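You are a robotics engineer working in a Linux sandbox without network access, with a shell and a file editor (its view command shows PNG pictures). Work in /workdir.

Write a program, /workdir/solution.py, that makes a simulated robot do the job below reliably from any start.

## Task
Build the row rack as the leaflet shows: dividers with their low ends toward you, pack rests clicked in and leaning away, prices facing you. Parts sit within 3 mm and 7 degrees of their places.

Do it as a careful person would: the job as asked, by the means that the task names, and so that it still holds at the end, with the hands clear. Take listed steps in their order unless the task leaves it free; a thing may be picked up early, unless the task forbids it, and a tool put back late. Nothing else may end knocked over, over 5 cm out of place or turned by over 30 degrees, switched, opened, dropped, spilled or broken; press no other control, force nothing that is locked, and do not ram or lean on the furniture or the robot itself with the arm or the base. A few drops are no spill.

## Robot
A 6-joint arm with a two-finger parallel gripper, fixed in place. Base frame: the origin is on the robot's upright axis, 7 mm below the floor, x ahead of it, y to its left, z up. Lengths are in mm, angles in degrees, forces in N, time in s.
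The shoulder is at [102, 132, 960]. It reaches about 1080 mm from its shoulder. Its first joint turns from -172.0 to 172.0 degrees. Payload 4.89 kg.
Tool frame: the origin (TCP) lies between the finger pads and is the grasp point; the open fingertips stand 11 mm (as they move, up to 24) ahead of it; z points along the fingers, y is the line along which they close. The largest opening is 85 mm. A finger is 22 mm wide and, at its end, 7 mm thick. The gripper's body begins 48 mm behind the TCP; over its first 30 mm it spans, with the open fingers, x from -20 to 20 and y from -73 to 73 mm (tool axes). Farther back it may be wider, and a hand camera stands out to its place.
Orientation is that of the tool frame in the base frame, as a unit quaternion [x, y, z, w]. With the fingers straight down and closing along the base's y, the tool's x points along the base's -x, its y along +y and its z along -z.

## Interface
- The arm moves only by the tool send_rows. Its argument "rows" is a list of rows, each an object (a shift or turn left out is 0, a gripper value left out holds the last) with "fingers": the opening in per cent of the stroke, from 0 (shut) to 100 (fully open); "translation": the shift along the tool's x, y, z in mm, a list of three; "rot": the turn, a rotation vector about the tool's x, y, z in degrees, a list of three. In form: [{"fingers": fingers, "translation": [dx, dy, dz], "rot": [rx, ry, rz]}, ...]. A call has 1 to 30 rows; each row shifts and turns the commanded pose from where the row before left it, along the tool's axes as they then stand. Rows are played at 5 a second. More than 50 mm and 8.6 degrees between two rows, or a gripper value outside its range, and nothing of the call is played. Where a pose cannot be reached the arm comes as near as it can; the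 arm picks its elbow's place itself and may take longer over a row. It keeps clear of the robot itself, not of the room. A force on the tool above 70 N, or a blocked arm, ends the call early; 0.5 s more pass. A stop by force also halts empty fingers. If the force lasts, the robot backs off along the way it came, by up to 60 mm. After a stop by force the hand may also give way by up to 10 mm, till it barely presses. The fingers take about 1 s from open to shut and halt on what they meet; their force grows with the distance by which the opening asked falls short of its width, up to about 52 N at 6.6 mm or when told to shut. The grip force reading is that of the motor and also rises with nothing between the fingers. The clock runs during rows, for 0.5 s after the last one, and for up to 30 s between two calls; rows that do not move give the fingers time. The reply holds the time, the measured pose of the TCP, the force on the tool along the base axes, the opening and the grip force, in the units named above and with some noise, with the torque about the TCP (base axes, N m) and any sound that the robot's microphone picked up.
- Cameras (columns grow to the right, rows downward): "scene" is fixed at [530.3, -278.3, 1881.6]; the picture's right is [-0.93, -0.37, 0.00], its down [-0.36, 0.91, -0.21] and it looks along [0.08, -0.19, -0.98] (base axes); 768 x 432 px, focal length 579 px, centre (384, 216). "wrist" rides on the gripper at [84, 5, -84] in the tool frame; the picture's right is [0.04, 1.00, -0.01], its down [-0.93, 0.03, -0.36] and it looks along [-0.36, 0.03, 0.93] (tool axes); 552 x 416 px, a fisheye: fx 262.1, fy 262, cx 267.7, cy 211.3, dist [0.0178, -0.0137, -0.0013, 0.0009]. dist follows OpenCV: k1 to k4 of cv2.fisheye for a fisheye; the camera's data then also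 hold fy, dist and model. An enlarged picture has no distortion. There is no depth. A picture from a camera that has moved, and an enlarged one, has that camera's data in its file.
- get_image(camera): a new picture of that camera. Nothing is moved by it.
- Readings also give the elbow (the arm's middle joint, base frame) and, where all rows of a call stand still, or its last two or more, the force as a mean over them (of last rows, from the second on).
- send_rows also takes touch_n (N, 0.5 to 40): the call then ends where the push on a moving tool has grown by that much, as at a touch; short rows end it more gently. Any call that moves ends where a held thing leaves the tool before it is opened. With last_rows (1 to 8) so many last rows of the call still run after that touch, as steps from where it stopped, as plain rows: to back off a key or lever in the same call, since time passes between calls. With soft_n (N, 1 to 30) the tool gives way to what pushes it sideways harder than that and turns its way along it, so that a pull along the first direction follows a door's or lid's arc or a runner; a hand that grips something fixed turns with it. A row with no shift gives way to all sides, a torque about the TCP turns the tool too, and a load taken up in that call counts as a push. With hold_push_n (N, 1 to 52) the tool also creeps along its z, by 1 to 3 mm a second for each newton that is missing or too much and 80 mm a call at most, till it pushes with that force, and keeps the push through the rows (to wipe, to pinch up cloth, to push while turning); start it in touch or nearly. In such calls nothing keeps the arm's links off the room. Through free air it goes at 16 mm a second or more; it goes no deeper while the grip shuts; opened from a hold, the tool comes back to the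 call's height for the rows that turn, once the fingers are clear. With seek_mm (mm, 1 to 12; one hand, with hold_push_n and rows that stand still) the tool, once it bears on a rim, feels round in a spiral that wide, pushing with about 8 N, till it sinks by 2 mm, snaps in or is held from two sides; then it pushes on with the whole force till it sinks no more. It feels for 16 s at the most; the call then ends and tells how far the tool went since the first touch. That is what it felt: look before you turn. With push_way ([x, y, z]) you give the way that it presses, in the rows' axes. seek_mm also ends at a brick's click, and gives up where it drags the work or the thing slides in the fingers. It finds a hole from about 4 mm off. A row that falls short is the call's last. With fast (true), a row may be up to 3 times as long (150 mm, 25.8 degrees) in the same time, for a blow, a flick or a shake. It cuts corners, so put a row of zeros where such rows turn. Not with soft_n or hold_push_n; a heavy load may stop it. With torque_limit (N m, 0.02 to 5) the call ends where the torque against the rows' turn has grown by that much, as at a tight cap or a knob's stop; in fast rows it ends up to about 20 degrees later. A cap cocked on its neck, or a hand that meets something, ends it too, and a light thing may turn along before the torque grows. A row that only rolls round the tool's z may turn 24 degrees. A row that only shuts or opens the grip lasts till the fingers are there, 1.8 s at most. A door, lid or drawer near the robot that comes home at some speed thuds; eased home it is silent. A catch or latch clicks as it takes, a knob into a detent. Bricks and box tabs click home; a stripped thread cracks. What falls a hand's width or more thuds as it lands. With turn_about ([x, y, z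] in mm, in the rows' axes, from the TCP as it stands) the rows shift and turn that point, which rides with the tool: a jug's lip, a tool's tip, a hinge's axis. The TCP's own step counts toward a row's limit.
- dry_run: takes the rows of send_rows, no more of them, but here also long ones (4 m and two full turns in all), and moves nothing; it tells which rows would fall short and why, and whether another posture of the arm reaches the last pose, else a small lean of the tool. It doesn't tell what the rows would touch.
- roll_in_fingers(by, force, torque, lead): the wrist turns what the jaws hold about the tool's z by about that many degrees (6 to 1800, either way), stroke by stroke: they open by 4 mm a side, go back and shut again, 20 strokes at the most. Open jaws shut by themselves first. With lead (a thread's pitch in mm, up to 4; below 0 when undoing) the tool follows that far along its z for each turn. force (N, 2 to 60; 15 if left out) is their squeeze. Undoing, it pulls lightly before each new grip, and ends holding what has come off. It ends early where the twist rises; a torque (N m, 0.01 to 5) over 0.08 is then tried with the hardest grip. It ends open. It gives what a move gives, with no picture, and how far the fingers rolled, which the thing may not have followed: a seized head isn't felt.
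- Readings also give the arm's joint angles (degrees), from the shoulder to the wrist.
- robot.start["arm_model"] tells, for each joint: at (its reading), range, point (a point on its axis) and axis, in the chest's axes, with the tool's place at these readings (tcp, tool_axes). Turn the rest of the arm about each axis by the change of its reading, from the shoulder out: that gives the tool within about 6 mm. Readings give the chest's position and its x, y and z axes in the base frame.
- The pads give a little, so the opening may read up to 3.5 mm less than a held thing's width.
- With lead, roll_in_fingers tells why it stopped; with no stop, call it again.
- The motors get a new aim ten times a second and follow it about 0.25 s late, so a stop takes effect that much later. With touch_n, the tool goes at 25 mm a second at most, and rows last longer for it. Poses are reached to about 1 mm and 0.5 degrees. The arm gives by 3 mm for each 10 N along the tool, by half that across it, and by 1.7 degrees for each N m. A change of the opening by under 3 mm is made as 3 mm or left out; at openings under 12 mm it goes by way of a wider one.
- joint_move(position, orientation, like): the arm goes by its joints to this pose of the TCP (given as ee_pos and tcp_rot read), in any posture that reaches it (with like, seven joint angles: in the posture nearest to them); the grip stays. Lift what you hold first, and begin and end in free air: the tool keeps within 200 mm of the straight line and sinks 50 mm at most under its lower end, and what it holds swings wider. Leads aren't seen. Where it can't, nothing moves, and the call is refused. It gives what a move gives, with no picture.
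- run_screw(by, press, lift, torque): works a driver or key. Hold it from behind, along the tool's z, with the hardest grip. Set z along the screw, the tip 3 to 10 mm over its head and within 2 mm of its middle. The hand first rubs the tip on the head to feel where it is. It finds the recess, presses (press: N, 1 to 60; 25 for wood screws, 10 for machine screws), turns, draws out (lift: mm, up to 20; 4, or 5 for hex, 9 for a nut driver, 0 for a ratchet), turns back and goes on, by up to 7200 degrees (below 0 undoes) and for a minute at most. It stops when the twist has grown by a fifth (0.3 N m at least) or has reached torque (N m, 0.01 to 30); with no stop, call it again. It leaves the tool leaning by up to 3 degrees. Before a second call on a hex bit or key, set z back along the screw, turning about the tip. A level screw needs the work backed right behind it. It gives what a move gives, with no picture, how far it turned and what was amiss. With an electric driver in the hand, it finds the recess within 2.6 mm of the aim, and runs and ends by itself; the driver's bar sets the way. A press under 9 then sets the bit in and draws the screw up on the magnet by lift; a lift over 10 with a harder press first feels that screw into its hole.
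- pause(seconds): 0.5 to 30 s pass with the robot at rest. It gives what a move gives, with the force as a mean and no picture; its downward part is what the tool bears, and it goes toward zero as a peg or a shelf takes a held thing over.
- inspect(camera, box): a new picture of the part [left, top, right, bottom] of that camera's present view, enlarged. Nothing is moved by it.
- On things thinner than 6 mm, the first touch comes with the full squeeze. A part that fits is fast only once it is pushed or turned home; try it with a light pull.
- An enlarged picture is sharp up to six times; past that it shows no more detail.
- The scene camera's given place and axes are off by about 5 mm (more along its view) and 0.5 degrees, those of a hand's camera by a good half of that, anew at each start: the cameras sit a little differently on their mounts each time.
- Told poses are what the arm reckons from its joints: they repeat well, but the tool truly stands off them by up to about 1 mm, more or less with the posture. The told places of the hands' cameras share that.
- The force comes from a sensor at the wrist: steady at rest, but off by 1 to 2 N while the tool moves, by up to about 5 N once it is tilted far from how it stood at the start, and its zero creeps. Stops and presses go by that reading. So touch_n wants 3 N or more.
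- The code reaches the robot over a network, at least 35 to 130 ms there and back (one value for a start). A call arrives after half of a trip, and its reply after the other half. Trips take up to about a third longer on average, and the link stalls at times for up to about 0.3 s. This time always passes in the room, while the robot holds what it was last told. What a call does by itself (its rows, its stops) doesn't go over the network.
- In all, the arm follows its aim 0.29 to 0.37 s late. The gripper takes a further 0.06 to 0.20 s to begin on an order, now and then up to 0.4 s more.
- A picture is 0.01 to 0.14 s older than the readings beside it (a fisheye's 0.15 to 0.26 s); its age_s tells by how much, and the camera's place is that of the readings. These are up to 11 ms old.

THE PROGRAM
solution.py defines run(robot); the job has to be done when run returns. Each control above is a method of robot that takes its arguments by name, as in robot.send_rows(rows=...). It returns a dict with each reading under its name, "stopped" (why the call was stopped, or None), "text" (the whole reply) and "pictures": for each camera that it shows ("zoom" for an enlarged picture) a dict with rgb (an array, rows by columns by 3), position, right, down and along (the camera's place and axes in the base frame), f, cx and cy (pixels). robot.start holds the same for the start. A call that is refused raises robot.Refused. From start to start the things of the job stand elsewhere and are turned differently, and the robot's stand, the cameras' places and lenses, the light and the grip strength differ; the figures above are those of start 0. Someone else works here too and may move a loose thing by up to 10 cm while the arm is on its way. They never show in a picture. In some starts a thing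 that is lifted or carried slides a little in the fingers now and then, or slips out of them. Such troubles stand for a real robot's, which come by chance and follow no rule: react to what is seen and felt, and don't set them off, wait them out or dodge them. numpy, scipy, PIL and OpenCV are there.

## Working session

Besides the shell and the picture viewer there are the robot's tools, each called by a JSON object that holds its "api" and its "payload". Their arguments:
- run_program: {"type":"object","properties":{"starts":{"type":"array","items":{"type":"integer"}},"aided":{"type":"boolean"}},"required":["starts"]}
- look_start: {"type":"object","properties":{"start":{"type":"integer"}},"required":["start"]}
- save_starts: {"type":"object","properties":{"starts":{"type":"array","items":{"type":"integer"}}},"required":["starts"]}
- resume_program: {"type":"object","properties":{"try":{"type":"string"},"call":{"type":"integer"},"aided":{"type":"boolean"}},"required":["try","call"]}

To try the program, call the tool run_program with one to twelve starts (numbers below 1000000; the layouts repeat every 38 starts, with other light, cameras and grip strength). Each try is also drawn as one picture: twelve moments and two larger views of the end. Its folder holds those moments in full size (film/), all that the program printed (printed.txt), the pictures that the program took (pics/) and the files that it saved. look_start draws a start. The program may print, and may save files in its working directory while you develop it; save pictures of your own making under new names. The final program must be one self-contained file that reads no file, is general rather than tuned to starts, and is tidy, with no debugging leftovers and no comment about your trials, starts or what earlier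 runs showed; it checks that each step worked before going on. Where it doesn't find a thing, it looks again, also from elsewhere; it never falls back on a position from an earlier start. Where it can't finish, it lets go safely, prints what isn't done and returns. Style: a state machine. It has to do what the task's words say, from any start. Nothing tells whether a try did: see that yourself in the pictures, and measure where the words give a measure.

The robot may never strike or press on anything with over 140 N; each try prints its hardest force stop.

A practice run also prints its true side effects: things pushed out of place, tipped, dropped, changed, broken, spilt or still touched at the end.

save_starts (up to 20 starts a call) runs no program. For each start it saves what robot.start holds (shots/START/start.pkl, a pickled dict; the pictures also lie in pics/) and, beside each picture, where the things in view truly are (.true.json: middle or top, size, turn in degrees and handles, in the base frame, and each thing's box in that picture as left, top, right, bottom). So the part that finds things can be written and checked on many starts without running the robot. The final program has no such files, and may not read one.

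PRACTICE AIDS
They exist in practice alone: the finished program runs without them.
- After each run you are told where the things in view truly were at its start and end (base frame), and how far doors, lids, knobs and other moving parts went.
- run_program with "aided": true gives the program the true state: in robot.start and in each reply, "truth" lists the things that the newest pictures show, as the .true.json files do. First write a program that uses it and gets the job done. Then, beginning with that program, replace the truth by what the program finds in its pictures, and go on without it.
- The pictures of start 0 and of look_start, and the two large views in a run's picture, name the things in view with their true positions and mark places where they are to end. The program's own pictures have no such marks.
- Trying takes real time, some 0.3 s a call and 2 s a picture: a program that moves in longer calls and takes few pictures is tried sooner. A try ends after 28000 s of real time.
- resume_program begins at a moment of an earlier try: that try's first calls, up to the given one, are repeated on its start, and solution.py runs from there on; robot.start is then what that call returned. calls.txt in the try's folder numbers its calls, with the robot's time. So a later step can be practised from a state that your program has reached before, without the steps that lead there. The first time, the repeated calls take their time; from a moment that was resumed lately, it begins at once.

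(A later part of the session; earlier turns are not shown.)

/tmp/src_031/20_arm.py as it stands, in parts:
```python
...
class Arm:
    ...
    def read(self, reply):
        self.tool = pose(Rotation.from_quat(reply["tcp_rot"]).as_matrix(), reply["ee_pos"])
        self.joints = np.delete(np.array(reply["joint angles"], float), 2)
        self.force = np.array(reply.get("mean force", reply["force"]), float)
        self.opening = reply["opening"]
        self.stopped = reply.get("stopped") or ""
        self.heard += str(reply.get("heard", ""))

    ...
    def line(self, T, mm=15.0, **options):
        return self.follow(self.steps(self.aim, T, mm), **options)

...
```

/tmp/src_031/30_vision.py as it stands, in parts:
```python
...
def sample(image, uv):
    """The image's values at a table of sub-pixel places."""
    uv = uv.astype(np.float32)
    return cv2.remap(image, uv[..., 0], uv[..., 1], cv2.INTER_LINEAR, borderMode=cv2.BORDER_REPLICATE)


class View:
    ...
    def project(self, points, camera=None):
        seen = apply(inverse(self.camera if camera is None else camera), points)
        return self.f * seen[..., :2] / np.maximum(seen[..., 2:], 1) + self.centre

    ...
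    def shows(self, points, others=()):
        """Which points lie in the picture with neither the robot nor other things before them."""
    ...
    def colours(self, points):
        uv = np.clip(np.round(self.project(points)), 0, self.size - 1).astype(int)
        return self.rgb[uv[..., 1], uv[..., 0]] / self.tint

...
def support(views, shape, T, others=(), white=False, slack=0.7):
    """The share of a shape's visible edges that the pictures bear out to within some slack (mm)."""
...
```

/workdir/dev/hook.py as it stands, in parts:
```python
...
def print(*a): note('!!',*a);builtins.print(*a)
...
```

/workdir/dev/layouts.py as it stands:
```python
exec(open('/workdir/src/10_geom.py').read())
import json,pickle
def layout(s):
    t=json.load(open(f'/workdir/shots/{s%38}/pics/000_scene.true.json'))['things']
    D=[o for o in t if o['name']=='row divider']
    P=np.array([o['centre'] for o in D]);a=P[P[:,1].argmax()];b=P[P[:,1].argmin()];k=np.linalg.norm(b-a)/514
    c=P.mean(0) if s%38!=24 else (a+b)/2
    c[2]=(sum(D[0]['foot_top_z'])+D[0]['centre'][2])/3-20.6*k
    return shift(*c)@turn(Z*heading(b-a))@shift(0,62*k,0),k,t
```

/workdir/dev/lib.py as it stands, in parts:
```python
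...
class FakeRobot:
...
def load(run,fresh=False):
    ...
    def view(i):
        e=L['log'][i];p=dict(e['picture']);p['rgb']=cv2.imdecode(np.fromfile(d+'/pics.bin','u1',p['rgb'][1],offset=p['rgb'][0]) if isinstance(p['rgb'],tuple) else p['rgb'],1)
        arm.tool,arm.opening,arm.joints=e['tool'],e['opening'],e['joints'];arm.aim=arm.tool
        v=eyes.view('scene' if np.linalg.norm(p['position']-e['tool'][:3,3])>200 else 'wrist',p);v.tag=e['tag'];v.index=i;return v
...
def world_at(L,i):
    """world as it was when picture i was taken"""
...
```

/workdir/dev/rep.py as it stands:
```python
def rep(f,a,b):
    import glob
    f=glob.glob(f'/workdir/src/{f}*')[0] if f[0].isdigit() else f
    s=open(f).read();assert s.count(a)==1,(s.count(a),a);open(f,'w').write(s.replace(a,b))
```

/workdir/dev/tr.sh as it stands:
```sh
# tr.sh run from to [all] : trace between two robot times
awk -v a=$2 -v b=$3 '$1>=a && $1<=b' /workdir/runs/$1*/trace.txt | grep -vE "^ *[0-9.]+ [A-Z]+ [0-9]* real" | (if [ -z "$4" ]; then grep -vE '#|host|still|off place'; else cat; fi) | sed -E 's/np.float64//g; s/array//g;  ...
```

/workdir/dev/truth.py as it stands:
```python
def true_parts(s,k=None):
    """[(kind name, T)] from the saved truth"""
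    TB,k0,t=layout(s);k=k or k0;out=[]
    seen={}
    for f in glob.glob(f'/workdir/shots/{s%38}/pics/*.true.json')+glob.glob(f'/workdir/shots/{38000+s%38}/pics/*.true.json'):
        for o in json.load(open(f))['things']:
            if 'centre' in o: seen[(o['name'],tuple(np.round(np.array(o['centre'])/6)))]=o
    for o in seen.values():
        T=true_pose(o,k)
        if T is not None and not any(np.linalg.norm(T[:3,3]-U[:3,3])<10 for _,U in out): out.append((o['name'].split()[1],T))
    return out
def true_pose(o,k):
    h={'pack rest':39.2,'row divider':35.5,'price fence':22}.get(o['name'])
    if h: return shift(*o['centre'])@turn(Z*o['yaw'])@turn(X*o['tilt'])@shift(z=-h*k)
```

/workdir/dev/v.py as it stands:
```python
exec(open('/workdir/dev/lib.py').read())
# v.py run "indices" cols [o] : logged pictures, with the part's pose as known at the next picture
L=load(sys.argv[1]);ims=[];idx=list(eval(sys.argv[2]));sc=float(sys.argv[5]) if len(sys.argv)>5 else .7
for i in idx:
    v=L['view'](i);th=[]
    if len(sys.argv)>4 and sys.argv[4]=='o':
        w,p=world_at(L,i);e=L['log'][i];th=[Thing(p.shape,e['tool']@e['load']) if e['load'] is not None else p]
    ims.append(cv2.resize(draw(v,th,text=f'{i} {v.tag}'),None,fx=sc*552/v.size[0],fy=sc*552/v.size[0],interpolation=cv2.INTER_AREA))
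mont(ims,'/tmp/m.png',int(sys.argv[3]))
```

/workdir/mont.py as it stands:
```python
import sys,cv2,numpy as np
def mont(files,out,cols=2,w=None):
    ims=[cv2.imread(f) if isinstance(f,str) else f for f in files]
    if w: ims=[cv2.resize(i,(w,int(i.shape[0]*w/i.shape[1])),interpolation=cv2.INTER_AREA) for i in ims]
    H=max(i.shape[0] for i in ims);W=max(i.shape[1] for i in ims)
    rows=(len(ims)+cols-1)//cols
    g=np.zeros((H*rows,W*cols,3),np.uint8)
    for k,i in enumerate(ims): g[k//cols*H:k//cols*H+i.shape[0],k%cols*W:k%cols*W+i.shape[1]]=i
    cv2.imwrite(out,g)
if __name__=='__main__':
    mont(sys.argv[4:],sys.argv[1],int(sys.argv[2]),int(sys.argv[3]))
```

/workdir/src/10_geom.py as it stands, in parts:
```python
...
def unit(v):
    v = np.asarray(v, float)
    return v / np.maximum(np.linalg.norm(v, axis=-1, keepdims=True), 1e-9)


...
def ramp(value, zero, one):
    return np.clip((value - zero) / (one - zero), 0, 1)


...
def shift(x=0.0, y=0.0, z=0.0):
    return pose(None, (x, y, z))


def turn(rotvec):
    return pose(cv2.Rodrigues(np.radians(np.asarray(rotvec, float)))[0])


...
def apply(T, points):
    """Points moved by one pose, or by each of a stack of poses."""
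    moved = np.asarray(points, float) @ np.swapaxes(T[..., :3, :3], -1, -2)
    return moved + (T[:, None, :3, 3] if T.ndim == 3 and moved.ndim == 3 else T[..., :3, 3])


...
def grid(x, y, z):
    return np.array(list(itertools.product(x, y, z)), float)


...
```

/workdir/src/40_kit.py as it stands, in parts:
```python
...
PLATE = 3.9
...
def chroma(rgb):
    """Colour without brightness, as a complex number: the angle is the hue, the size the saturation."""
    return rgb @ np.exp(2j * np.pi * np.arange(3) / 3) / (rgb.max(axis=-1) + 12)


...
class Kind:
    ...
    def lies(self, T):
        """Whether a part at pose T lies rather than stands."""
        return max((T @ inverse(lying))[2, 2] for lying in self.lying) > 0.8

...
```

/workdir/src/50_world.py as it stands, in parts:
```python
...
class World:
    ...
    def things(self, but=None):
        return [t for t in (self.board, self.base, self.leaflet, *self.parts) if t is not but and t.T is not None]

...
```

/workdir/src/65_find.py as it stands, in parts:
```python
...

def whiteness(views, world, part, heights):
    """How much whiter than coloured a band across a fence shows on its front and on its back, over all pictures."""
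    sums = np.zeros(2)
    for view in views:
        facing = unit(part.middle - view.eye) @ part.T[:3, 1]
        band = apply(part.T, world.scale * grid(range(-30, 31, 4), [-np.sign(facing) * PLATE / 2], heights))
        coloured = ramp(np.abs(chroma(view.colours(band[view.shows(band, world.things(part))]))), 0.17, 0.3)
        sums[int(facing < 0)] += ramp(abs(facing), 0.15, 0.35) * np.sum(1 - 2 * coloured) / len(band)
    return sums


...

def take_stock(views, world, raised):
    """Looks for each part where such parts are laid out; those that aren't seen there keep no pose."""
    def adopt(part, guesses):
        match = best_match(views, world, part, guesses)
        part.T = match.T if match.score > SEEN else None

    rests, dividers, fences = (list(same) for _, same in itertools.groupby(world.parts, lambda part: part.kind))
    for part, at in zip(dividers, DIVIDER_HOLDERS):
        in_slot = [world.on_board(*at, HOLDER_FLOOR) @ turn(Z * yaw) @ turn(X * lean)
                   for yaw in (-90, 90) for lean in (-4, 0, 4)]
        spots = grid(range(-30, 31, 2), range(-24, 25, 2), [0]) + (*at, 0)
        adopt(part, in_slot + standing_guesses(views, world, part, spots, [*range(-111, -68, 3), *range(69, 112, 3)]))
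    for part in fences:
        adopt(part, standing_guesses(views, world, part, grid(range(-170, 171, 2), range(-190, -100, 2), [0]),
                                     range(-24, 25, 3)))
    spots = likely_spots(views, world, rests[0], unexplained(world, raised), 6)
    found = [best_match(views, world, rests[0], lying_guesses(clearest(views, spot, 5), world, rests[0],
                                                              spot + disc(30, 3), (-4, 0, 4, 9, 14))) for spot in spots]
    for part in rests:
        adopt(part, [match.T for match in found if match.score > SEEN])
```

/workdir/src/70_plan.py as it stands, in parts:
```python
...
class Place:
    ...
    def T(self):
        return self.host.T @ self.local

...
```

View /tmp/m.png

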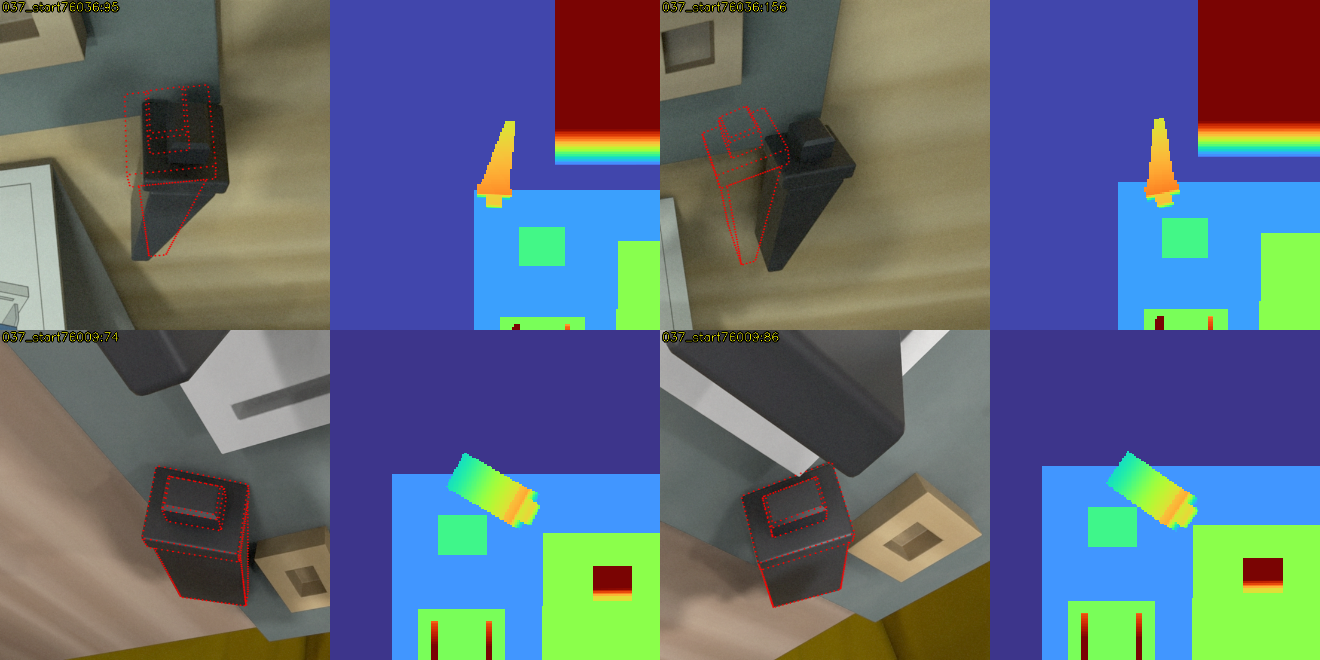

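```bash
cd /workdir && grep -hE -A6 'plan [0-9]+ grip [0-9]+ w (18|19) ' runs/03[0-7]*/trace.txt | grep -E 'plan|#[0-9]+ 1 ' | cut -c1-120 | head; sh dev/tr.sh 037_start76020 380 3100 | grep -vE 'match 0\.[0-6]|took|lower True|price' | cut -c1-115 | head -120
```

```text
 394.1   plan 9 grip 638 w 18 cost 40 tilt 24 -> stop [ 231. -150.  -15.] tilt 66 1.7s
 402.4      #256 1  [-0.2  0.3 -0.7] F [-1.   0.6  1.6] o 19.7  
 566.0   plan 4 grip 661 w 18 cost 40 tilt 24 -> home [ 99.  18. -10.] tilt 66 0.3s
 576.5      #380 1  [-0.4 -0.5  0.8] F [ 0.1 -0.4 -0.2] o 19.2  
 193.2   plan 2 grip 644 w 18 cost 40 tilt 16 -> home [101.  18. -10.] tilt 74 0.2s
 209.7      #150 1  [-1.1 -0.7  0.3] F [ 0.6 -0.7  0.7] o 20.5  
 469.5   plan 4 grip 654 w 18 cost 40 tilt 27 -> home [100.  18. -10.] tilt 27 0.6s
 482.9      #334 1  [ 0.1  0.3 -0.1] F [ 0.4 -0.1  2.5] o 17.6  
 259.6   plan 4 grip 661 w 18 cost 40 tilt 24 -> home [  0.  18. -10.] tilt 66 0.9s
 271.6      #228 1  [-0.2 -0.6  0.7] F [-1.4 -0.3  1. ] o 19.7  
 418.2 match 0.87 [92, 93, 94] [ 136.7 -112.5 3.7 76.1 -91.9 -63.9] 
 467.4 match 0.90 [98, 99, 100] [103.3 40.8 -8.7 -0.5 0.4 0.7] 
 467.4 plan 0 grip 648 w 35 cost 0 tilt 1 -> home [104. 19. -10.] tilt 0 0.3s
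 482.8 load 0.87 103 in tool [-1.1 0.2 -0.5 -0.1 -0.6 0. ]
 499.0 click True
 511.4 match 0.89 [104, 105, 106] [103.7 41.4 -9.3 -0. 0.2 3.2] 
 522.2 match 0.91 [107, 108, 109] [ 136.8 -108.5 4.3 78.7 -91.2 -64.7] 
 522.2 drag (4, ([ 103.1, -103. , 38.6]), ([103.1, -88. , 37.4]), (-0.0)) 97.4s
 572.1 match 0.94 [110, 111, 112] [137.3 -93.8 4.2 78. -91.6 -64.5] 
 572.1 plan 7 grip 58 w 35 cost 6 tilt 9 -> stop [ 85. -229. -6.] tilt 8 5.4s
 595.6 load 0.91 114 in tool [ 0.8 -0.1 6.2 -0. 1.9 0. ]
 599.8 load 0.88 115 in tool [ 1.5 -0. 5.6 -0.1 1.3 0. ]
 599.8 load 0.84 116 in tool [ 0.5 0. 6.3 -0.1 1.3 -0.1]
 620.4 match 0.91 [117, 118, 119] [ 83.2 -229.9 -5.3 97.9 -56.3 -40.9] 
 620.4 plan 7 grip 31 w 35 cost 13 tilt 48 -> stop [ 241. -157. -15.] tilt 61 1.4s
 647.1 load 0.89 122 in tool [ 0.5 -0. -0.8 -0.1 0.1 0.1]
 700.4 match 0.90 [123, 124, 125] [ 241. -158.7 -14.6 -0. -0.2 179.1] 
 700.4 plan 0 grip 648 w 35 cost 0 tilt 0 -> home [ 0. 19. -10.] tilt 0 0.8s
 723.1 load 0.79 128 in tool [ 1.4 0. 3.1 -0. 4. 0. ]
 727.9 load 0.87 129 in tool [-1.9 0. 7.3 0. -2.1 0. ]
 727.9 load 0.87 130 in tool [-1.7 -0. 6.6 0. -2.2 0. ]
 745.0 click True
 758.5 match 0.95 [131, 132, 133] [ 0. 33.8 -9.1 -0.1 0.3 3.8] 
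 769.7 match 0.88 [134, 135, 136] [ 327.7 -214.7 -3.4 84. -83.7 -72.2] 
 769.7 plan 7 grip 31 w 35 cost 13 tilt 46 -> stop [ 241. -157. -15.] tilt 61 1.3s
 790.5 load 0.89 139 in tool [-0.8 0.2 -0.2 -0. -1.2 0.1]
 826.4 match 0.89 [140, 141, 142] [ 241.8 -159.8 -14.8 0.1 -0.1 179.8] 
 826.4 plan 1 grip 650 w 35 cost 0 tilt 8 -> home [-104. 19. -10.] tilt 8 0.4s
 849.2 load 0.89 145 in tool [-1.4 -0. 2.5 0. -3.7 -0. ]
 854.5 load 0.91 146 in tool [-0.5 0. 4.2 0. -0.8 -0. ]
 854.5 load 0.87 147 in tool [-1.1 0.1 4. -0. -0.8 -0. ]
 875.6 click True
 893.0 match 0.93 [148, 149, 150] [-104.2 25.3 -9.2 -0. 0.1 3.2] 
 904.2 match 0.94 [151, 152, 153] [-264.5 -68.1 -13.9 0.1 -0.1 -89.9] 
 904.2 plan 0 grip 15 w 4 cost 0 tilt 0 -> home [-157. 3. -10.] tilt 0 1.3s
 928.3 DROP at [-177.5 -3.7 72.6 0.1 0.3 122.6] 23 31
 929.6 !! PUT: dropped on purpose
 962.4 match 0.89 [158, 161, 164] [-204.4 24.1 -4.4 -80.3 -26.5 45.4] 
 962.4 match 0.89 [158, 161, 164] [-204.4 24.1 -4.4 -80.3 -26.5 45.5] 
1004.4 match 0.92 [167, 168, 169] [-204.4 23.2 -5.3 -78.9 -26.3 44.8] 
1004.4 drag (3, ([-223.7, 46.9, 31.5]), ([-228.4, 46.7, 28. ]), (6.0)) 36.0s
1047.2 match 0.92 [170, 171, 172] [-208.4 24.9 0.7 -86.8 -36.8 38.7] 
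1047.2 drag (7, ([-229. , 48. , 27.9]), ([-227.3, 47.6, 27.8]), (36.0)) 31.1s
1113.5 match 0.86 [176, 179, 182] [-206.6 26.1 1.8 -86.8 -39.6 41.4] 
1113.5 match 0.87 [176, 179, 182] [-206.5 26.2 1.9 -86.9 -39.4 41.8] 
1113.5 match 0.86 [176, 179, 182] [-206.5 26.1 2. -86.9 -39.5 41.6] 
1154.6 match 0.91 [185, 186, 187] [-206.9 26.4 0.6 -86.3 -39.6 41.1] 
1154.6 drag (7, ([-228.9, 48.3, 27.9]), ([-227.2, 48. , 27.8]), (36.0)) 43.3s
1225.8 match 0.85 [191, 194, 197] [-205.7 27.5 2.2 -86.4 -41.2 43.4] 
1225.8 match 0.85 [191, 194, 197] [-205.7 27.5 2.2 -86.4 -41.2 43.4] 
1225.8 match 0.85 [191, 194, 197] [-205.7 27.5 2.2 -86.4 -41.2 43.4] 
1267.0 match 0.90 [200, 201, 202] [-206. 27.9 0.3 -85.6 -41.2 42.8] 
1267.0 drag (6, ([-226.2, 49. , 27.9]), ([-225.2, 50. , 27.8]), (30.0)) 28.7s
1308.3 plan 53 grip 356 w 73 cost 80 tilt 46 -> stop [ 70. -278. -25.] tilt 48 2.2s
1308.3 drag (7, ([-223.6, 46. , 28.1]), ([-222.8, 56.8, 25.8]), (24.0)) 24.6s
1347.5 match 0.86 [206, 207, 208] [-196.4 46.9 -2. -74.8 -60.6 60.3] 
1347.5 plan 5 grip 360 w 73 cost 80 tilt 32 -> stop [ 33. -280. -25.] tilt 32 2.3s
1388.3 match 0.96 [210, 211, 212] [ 33. -279.6 -24.8 -87.2 23.2 -23.5] 
1388.3 plan 5 grip 376 w 73 cost 80 tilt 32 -> stop [-266. -71. 34.] tilt 58 0.8s
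1546.3 plan 0 grip 15 w 4 cost 0 tilt 1 -> home [-157. 3. -10.] tilt 0 1.5s
1573.4 lower False [ 0.2 0.6 15.5 -0. -0. -0.1]
1575.3 !! PUT: the divider did not go in
1579.2 load 0.46 241 in tool [ 6.2 0. 7. -0. 6.1 0. ]
1579.2 load 0.86 242 in tool [ 3.7 0.1 6.5 -0. 6.1 0. ]
1697.7 match 0.79 [259, 260, 261] [ -52.5 -12.2 43. -107.3 -113.9 -30.8] 
1697.7 !! PLAN: there is no way to take the divider home
1709.2 match 0.84 [262, 263, 264] [ -51.2 -13.3 45.2 -106.3 -113.8 -28.5] 
1709.2 !! PLAN: there is no way to take the divider home
1722.4 match 0.95 [265, 266, 267] [-216.2 -67.6 -13.7 0.2 -0.2 -90.1] 
1722.4 plan 0 grip 15 w 4 cost 0 tilt 0 -> home [ 52. 3. -10.] tilt 0 0.9s
1748.9 DROP at [52.8 18.6 25.5 0.1 0.2 92.7] 32 32
1750.2 !! PUT: dropped on purpose
1759.2 match 0.93 [269, 270, 271] [51.1 12.8 -9.6 2.1 1.9 94.2] 
1769.0 match 0.97 [272, 273, 274] [215.5 -68.3 -13.9 -0.4 0.3 -90.5] 
1769.0 plan 7 grip 15 w 4 cost 0 tilt 0 -> home [157. 3. -10.] tilt 0 0.8s
1813.6 match 0.93 [277, 278, 279] [155.7 20.9 -10.1 -0. -0.3 93.8] 
1824.8 match 0.94 [280, 281, 282] [264.8 -68. -14. -0.1 0.3 -90.3] 
1824.8 plan 1 grip 163 w 4 cost 0 tilt 8 -> home [-157. 3. -10.] tilt 8 0.8s
1846.9 DROP at [-157.2 -0.1 25.2 0.2 0.1 93.7] 35 35
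1848.2 !! PUT: dropped on purpose
1879.3 match 0.87 [287, 290, 293] [-150.5 -4.2 3.3 -62. -80.4 78.7] 
1879.3 match 0.86 [287, 290, 293] [-150.5 -4.3 3.3 -62. -80.4 78.6] 
1917.7 match 0.92 [296, 297, 298] [-151.3 -4.3 2.4 -62.7 -79.7 79.1] 
1917.7 drag (9, ([-183.2, -5.8, 29. ]), ([-213.2, -15.8, 27.4]), (-0.0)) 11.7s
1954.6 match 0.94 [299, 300, 301] [-180.3 -13.6 2.6 -63.2 -79.4 78.5] 
1954.6 plan 1 grip 367 w 73 cost 80 tilt 8 -> stop [ 70. -278. -25.] tilt 8 6.7s
1978.8 !! PUT: the part slipped out of the fingers
2007.6 match 0.97 [306, 309, 312] [ 38.2 -294.7 -25. -18.6 -117.2 117.7] 
2007.6 match 0.97 [306, 309, 312] [ 38.1 -294.7 -25. -18.7 -117.2 117.8] 
2045.2 match 0.91 [315, 316, 317] [ 38.4 -294.7 -23.6 -18.4 -118.7 116.2] 
2045.2 plan 0 grip 368 w 73 cost 79 tilt 0 -> stop [217. -71. 34.] tilt 90 2.1s
2097.2 match 0.90 [320, 321, 322] [215.1 -70.9 35.3 68.3 -70.8 70.9] 
2097.2 plan 10 grip 81 w 4 cost 0 tilt 66 -> stop [-266. -64. -15.] tilt 24 1.7s
2141.0 match 0.97 [325, 326, 327] [-265.9 -63.4 -13.6 -0. 0.2 -90.2] 
2141.0 plan 1 grip 163 w 4 cost 0 tilt 8 -> home [-157. 3. -10.] tilt 8 1.5s
2179.8 match 0.91 [330, 331, 332] [-156.5 1.6 -9.8 -0.1 -0.1 93.9] 
2190.4 match 0.84 [333, 334, 335] [ -51.1 -9.2 45.1 -106.6 -113.9 -28.2] 
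2190.4 !! PLAN: there is no way to take the divider home
2205.2 match 0.92 [336, 337, 338] [ -0.2 -148. -14.6 -0.7 0.1 -0.2] 
2205.2 plan 6 grip 175 w 4 cost 18 tilt 42 -> stop [ -23. -148. 30.] tilt 48 3.4s
2257.6 match 0.86 [341, 342, 343] [ -21.6 -148. 31.3 -0.6 90.3 0. ] 
2257.6 plan 9 grip 20 w 4 cost 0 tilt 58 -> home [-104. -53. -10.] tilt 32 1.2s
2324.4 match 0.95 [346, 347, 348] [-103.6 -54.7 -10.4 0.6 -0.1 4.8] 
2333.7 match 0.95 [349, 350, 351] [-103.9 -55.1 -10.4 0.2 -0.1 4.7] 
2343.3 match 0.95 [352, 353, 354] [-103.6 -55.4 -10.4 -0.2 -0.1 4.8] 
2352.6 match 0.92 [355, 356, 357] [-103.7 -55. 35.4 -7.4 179.7 -1.4] 
2361.8 match 0.93 [358, 359, 360] [-103.8 -55. 35.3 -7.4 179.8 -0.6] 
2361.8 plan 55 grip 172 w 4 cost 20 tilt 34 -> stop [ 23. -148. 30.] tilt 56 3.2s
2413.1 match 0.81 [363, 364, 365] [ 21.5 -147.3 31.3 125.7 0.7 -126.6] 
2413.1 plan 9 grip 20 w 4 cost 0 tilt 58 -> home [-104. -53. -10.] tilt 32 1.0s
2454.7 match 0.96 [368, 369, 370] [-104.5 -53.5 -10.3 0.8 -0.1 4.3] 
2465.9 match 0.96 [371, 372, 373] [-122.5 -148. -14. -0.6 -0.1 -0.1] 
2465.9 !! PLAN: there is no way to take the fence home
2478.9 match 0.97 [374, 375, 376] [-122.6 -147.5 -14. -0.2 -0. 179.9] 
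2478.9 !! PLAN: there is no way to take the fence home
2492.8 match 0.96 [377, 378, 379] [ 123.2 -147.2 -14.2 0.3 -0.1 -0. ] 
2501.1 match 0.94 [380, 381, 382] [ 123. -147.4 31.1 -179.3 0.1 -0.2] 
2501.1 plan 10 grip 308 w 4 cost 15 tilt 66 -> stop [ 100. -148. 30.] tilt 24 4.4s
2545.4 match 0.82 [385, 386, 387] [ 100.2 -148. 31.3 126.2 -0.6 126.3] 
2556.2 match 0.79 [388, 389, 390] [ 145.5 -147.2 31.1 127.1 1.6 -126.8] 
```

```bash
cd /workdir && cat dev/t_up.py; grep -h -B2 'price \[' runs/037*/trace.txt | grep price | awk '{gsub(/[\[\]]/," "); printf "%s/%s ", $3,$4}' | fold -w 200 | head -14; echo; python dev/v.py 037_start76020 "259,260,261,243,346,347,348,377" 4
```

```text
exec(open('/workdir/dev/lib.py').read())
for run in sys.argv[1:]:
    L=load(run);lg=L['log'];out=[];i=0
    while i<len(lg)-4:
        if all(e['tag']=='locate' and e['part']==lg[i]['part'] for e in lg[i:i+3]) and lg[i]['part']>=7:
            w,_=world_at(L,i+3);p=w.parts[lg[i]['part']];vs=[L['view'](j) for j in range(i,i+3)]
            if p.T is not None:
                o=w.things(p);T=refine(vs,p.shape,p.T,(2,2,2,3,3,3),FINE,o);F=shift(*p.shape.middle)@turn(Y*180)@shift(*-p.shape.middle)
                d=support(vs,p.shape,T,o,slack=.4)-support(vs,p.shape,T@F,o,slack=.4);ev=[]
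                for zs in (range(33,37),range(8,12),range(18,27,2)):
                    e=0
                    for v in vs:
                        f=unit(p.middle-v.eye)@T[:3,1];P=apply(T,w.scale*grid(range(-30,31,4),[-np.sign(f)*2],zs));sh=v.shows(P,o)
                        e+=ramp(f,.15,.35)*np.sum(1-2*ramp(np.abs(chroma(v.colours(P[sh]))),.17,.3))/len(P)
                    ev.append(e)
                out.append('%s%+.0f/%+.1f/%+.1f'%('H' if p.home else 'L' if p.kind.lies(T) else '',100*d,ev[0]-ev[1],ev[2]))
            i+=3
        else: i+=1
    print(run[-2:],*(out if len(out)<14 else out[:5]+out[-9:]),flush=True)
2.97/2.63 5.82/2.36 2.86/1.7 5.72/1.69 2.83/1.61 4.18/1.59 2.93/0.85 1.98/2.23 4.79/1.65 5.83/0.83 8.79/1.71 11.74/2.12 14.59/2.16 2.94/1.47 3.54/1.96 1.12/2.22 2.42/3.26 4.72/2.74 2.97/0.83 5.93/1.97
 11.74/4.9 14.2/4.6 2.93/1.72 5.93/2.06 8.93/2.45 11.93/3.26 14.93/3.49 17.93/3.94 20.93/4.28 23.93/4.87 26.63/6.3 28.17/8.01 2.98/1.29 3.56/2.51 5.43/2.55 2.88/1.21 5.77/1.31 2.85/1.06 3./6.77 5.04/8
.03 7.51/9.49 3./1.17 4.63/1.18 3./4.5 5.95/3.56 2.98/1.17 3.53/1.82 3./0.87 5.78/0.73 20.02/0.96 22.74/1.39 25.65/1.01 3./1.54 5.97/3.03 5.89/1.49 11.87/2.9 13.84/4.79 8.82/4.31 3./0.08 6./2.42 3./6.
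84 6./13.32 7.44/14.29 10.33/16.51 2.84/2.31 3./5.76 6./12.6 9./19.49 12./26.13 15./33.07 18./40.09 21./46.84 24./53.67 27./60.55 30./67.5 33./73.52 35.54/78.5 38.54/85.45 41.54/91.78 43.22/95.54 45.9
2/96.6 2.97/2.36 5.97/2.54 2.93/1.42 4.51/1.55 5.99/1.14 7.01/2.86 9.98/2.76 3./1.27 5.95/3.37 2.99/1.38 2.84/0.96 5.84/1.31 8.35/1.07 11.25/1.57 14.25/2.52 17.18/7.01 18.01/7.4 3./0.78 5.8/3.42 8.77/
2.6 2.73/1.15 5.42/2.67 2.71/1.57 4.64/3.02 2.85/2.38 4.84/2.51 2.8/2.08 3./6.41 5.51/10.61 8.14/9.42 2.72/1.6 2.78/2.87 
```

View /tmp/m.png

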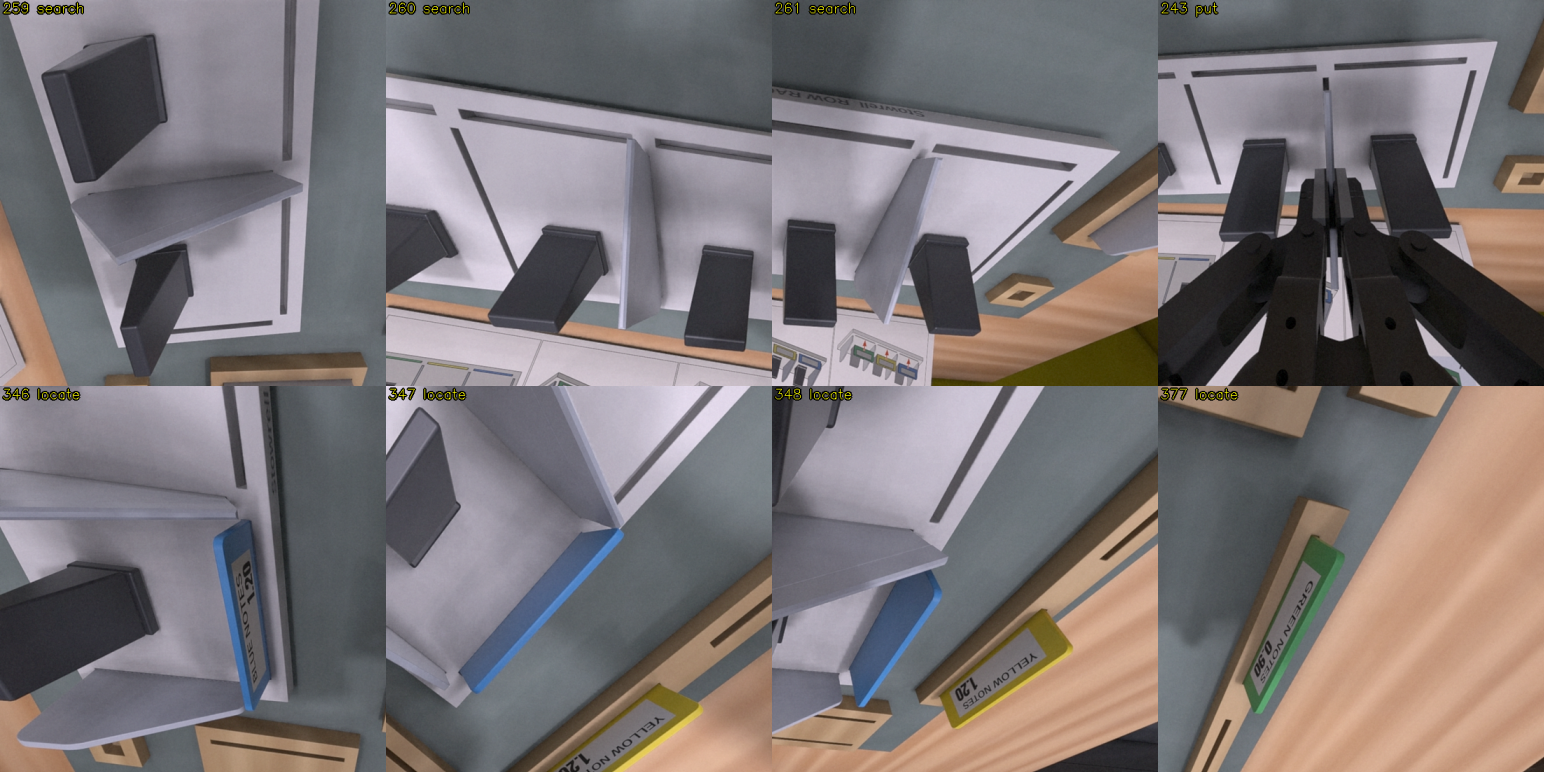

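```bash
cd /workdir && cat > dev/t_lab.py <<'E'
exec(open('/workdir/dev/lib.py').read())
ims=[]
for run in sys.argv[1:]:
    L=load(run);lg=L['log'];i=0;n=0
    while i<len(lg)-4 and n<6:
        if all(e['tag']=='locate' and e['part']==lg[i]['part'] for e in lg[i:i+3]) and lg[i]['part']>=7:
            w,_=world_at(L,i+3);p=w.parts[lg[i]['part']];vs=[L['view'](j) for j in range(i,i+3)]
            if p.T is not None:
                v=max(vs,key=lambda v:unit(p.middle-v.eye)@p.T[:3,1]);f=unit(p.middle-v.eye)@p.T[:3,1]
                if f>.2:
                    xs,zs=np.arange(-48,48,1/3),np.arange(48,-4,-1/3);P=apply(p.T,w.scale*grid(xs,[-PLATE/2],zs)).reshape(len(xs),len(zs),3).transpose(1,0,2)
                    im=np.ascontiguousarray(sample(v.rgb,v.project(P))[...,::-1]);n+=1
                    for z in range(0,45,10): cv2.line(im,(0,3*(48-z)),(8,3*(48-z)),(0,0,255))
                    cv2.putText(im,'%s:%d %.2f'%(run[-2:],i,f),(12,10),0,.4,(0,0,255));ims.append(im)
            i+=3
        else: i+=1
mont(ims,'/tmp/m.png',6)
E
python dev/t_lab.py 037_start76020 037_start76003 037_start76027 037_start76016 037_start76000
```

```text
(no output)
```

View /tmp/m.png

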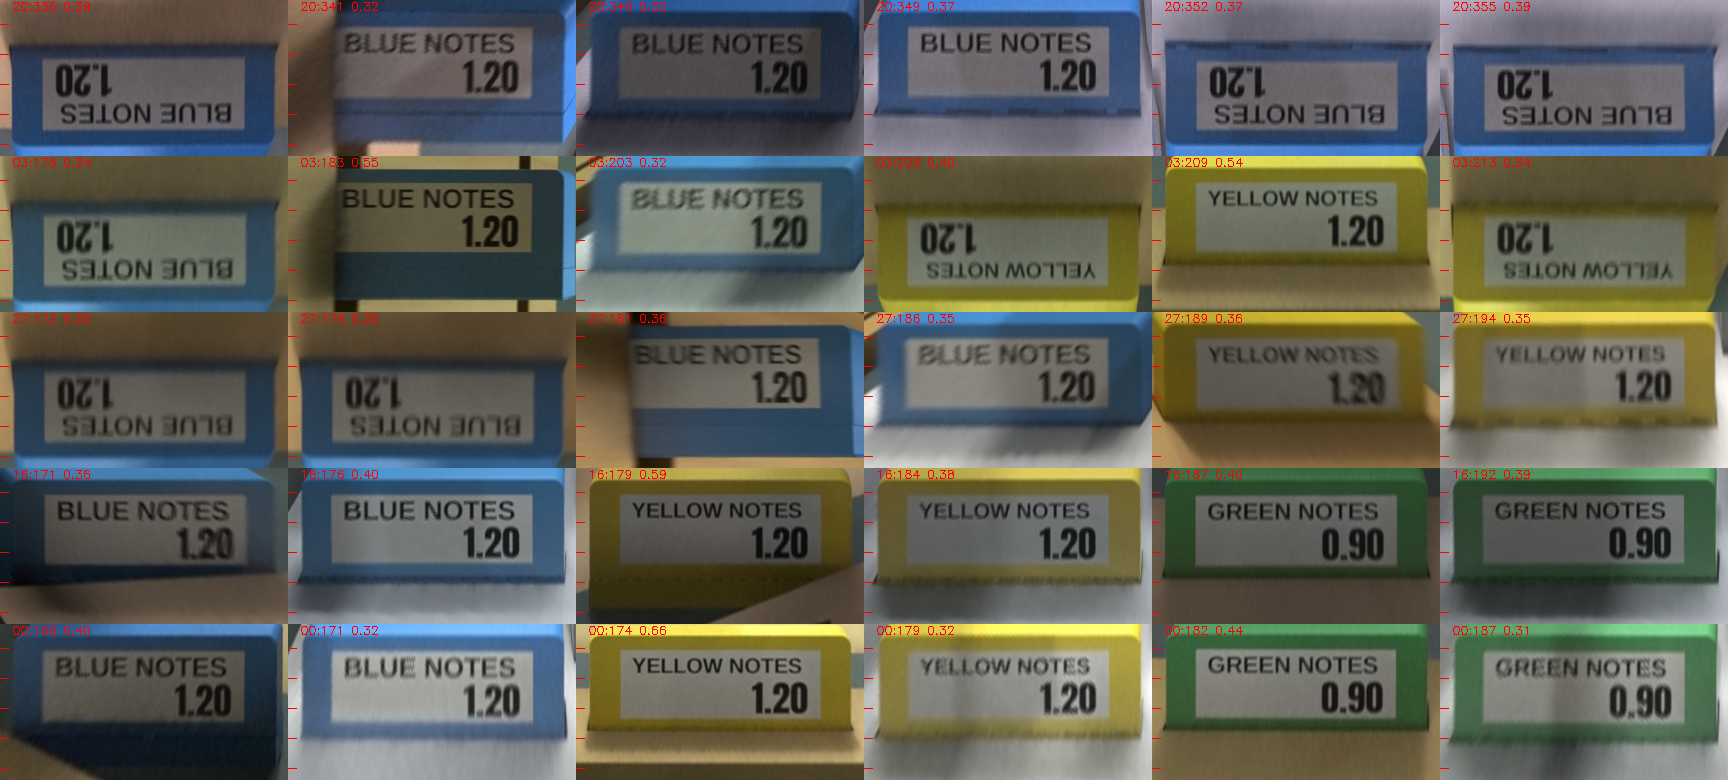

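```bash
cd /workdir && python - <<'E'
exec(open('dev/rep.py').read())
s=open('src/65_find.py').read()
a=s.index('def whiteness(');b=s.index('def take_stock(')
new='''def bands(views, world, part):
    """The colours across the middle of a fence's front, and which of them show, in each picture that faces it."""
    band = apply(part.T, world.scale * grid(range(-29, 30), [-PLATE / 2], range(20, 26))).reshape(59, -1, 3)
    facing = [view for view in views if unit(part.middle - view.eye) @ part.T[:3, 1] > 0.2]
    return [(view.colours(band), view.shows(band, world.things(part))) for view in facing]


def label_evidence(views, world, part):
    """How much whiter than coloured a fence's front shows."""
    return sum(np.mean(shown * (1 - 2 * ramp(np.abs(chroma(rgb)), 0.17, 0.3))) for rgb, shown in bands(views, world, part))


def figure_evidence(views, world, part):
    """How much more print a fence's label shows on its right than on its left."""
    total = 0.0
    for rgb, shown in bands(views, world, part):
        strokes = np.abs(rgb[2:] - rgb[:-2])
        left, right = strokes[:17].mean(), strokes[-17:].mean()
        total += ramp(shown.mean(), 0.85, 1) * (right - left) / (right + left + 1)
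    return total


def turn_by_price(views, world, part):
    """Settles which way round and up a fence is: the white label is on its front, the price on the label's right."""
    round_about, upended = (shift(*part.shape.middle) @ turn(axis * 180) @ shift(*-part.shape.middle) for axis in (Z, Y))
    front = label_evidence(views, world, part)
    part.T = part.T @ round_about
    back = label_evidence(views, world, part)
    if part.price_seen[0] + front - back > 0:
        part.T = part.T @ round_about
    evidence = part.price_seen + (front - back, figure_evidence(views, world, part))
    part.T, part.price_seen = part.T @ upended if evidence[1] < 0 else part.T, np.abs(evidence)


'''
open('src/65_find.py','w').write(s[:a]+new+s[b:])
E
cat > dev/t_up.py <<'E'
exec(open('/workdir/dev/lib.py').read())
for run in sys.argv[1:]:
    L=load(run);lg=L['log'];out=[];i=0
    while i<len(lg)-4:
        if all(e['tag']=='locate' and e['part']==lg[i]['part'] for e in lg[i:i+3]) and lg[i]['part']>=7:
            w,_=world_at(L,i+3);p=w.parts[lg[i]['part']];vs=[L['view'](j) for j in range(i,i+3)]
            if p.T is not None and support(vs,p.shape,p.T,w.things(p))>.6:
                out.append('%s%+.1f'%('L' if p.kind.lies(p.T) else 'U' if p.T[2,2]>.9 else 'D' if p.T[2,2]<-.9 else 'E',figure_evidence(vs,w,p))+'(%d)'%len(bands(vs,w,p)))
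            i+=3
        else: i+=1
    print(run[-2:],*(out if len(out)<16 else out[:7]+out[-9:]),flush=True)
E
python dev/t_up.py $(cd runs; ls -d 037*)
```

```text
00 U+0.9(1) U+0.9(1) U+1.8(2) U+0.9(1) U+1.8(2) U+0.9(1)
03 D-0.9(1) E+1.7(2) U+0.9(1) D-0.9(1) U+1.8(2) D-0.9(1) E+1.8(2) U+0.9(1) U+1.8(2) U+0.8(1)
07 U+1.9(2) U+1.0(1) U+1.0(1) D-0.9(1) D-0.9(1) E+0.9(1) E+1.9(2) U+1.8(2) L+0.0(0) L+0.0(0) L+0.0(0) L+0.0(0) L+0.0(0) E+0.9(1)
09 U+1.8(2) U+0.9(1) U+0.9(1) U+1.8(2) U+0.9(1) U+1.8(2) E+0.8(1) U+1.7(2)
16 U+0.9(1) U+0.9(1) U+1.8(2) U+0.9(1) U+1.8(2) U+0.9(1)
20 D-0.9(1) E+0.9(1) U+0.9(1) U+0.9(1) D-0.9(1) D-0.9(1) D-0.9(1) D-0.9(1) E+0.8(1) E+0.8(1) U+1.8(2) U+1.7(2) E+0.9(1) L+2.6(3) E+0.8(1) U+1.7(2)
23 U+1.8(2) L+2.9(3) E+1.8(2) U+1.8(2) U+0.9(1) U+0.9(1) U+1.8(2) U+0.9(1)
27 D-0.9(1) D-0.9(1) E+1.6(2) U+0.9(1) U+1.8(2) U+1.8(2) U+1.8(2) L+0.0(0) L+0.0(0) E+1.8(2)
36 D-0.8(1) E+1.7(2) U+0.9(1) U+1.7(2) U+1.7(2) U+1.6(2) U+1.6(2)
37 U+1.7(2) U+0.9(1) U+0.9(1) E+1.8(2) U+0.9(1) U+1.8(2) U+0.8(1)
```

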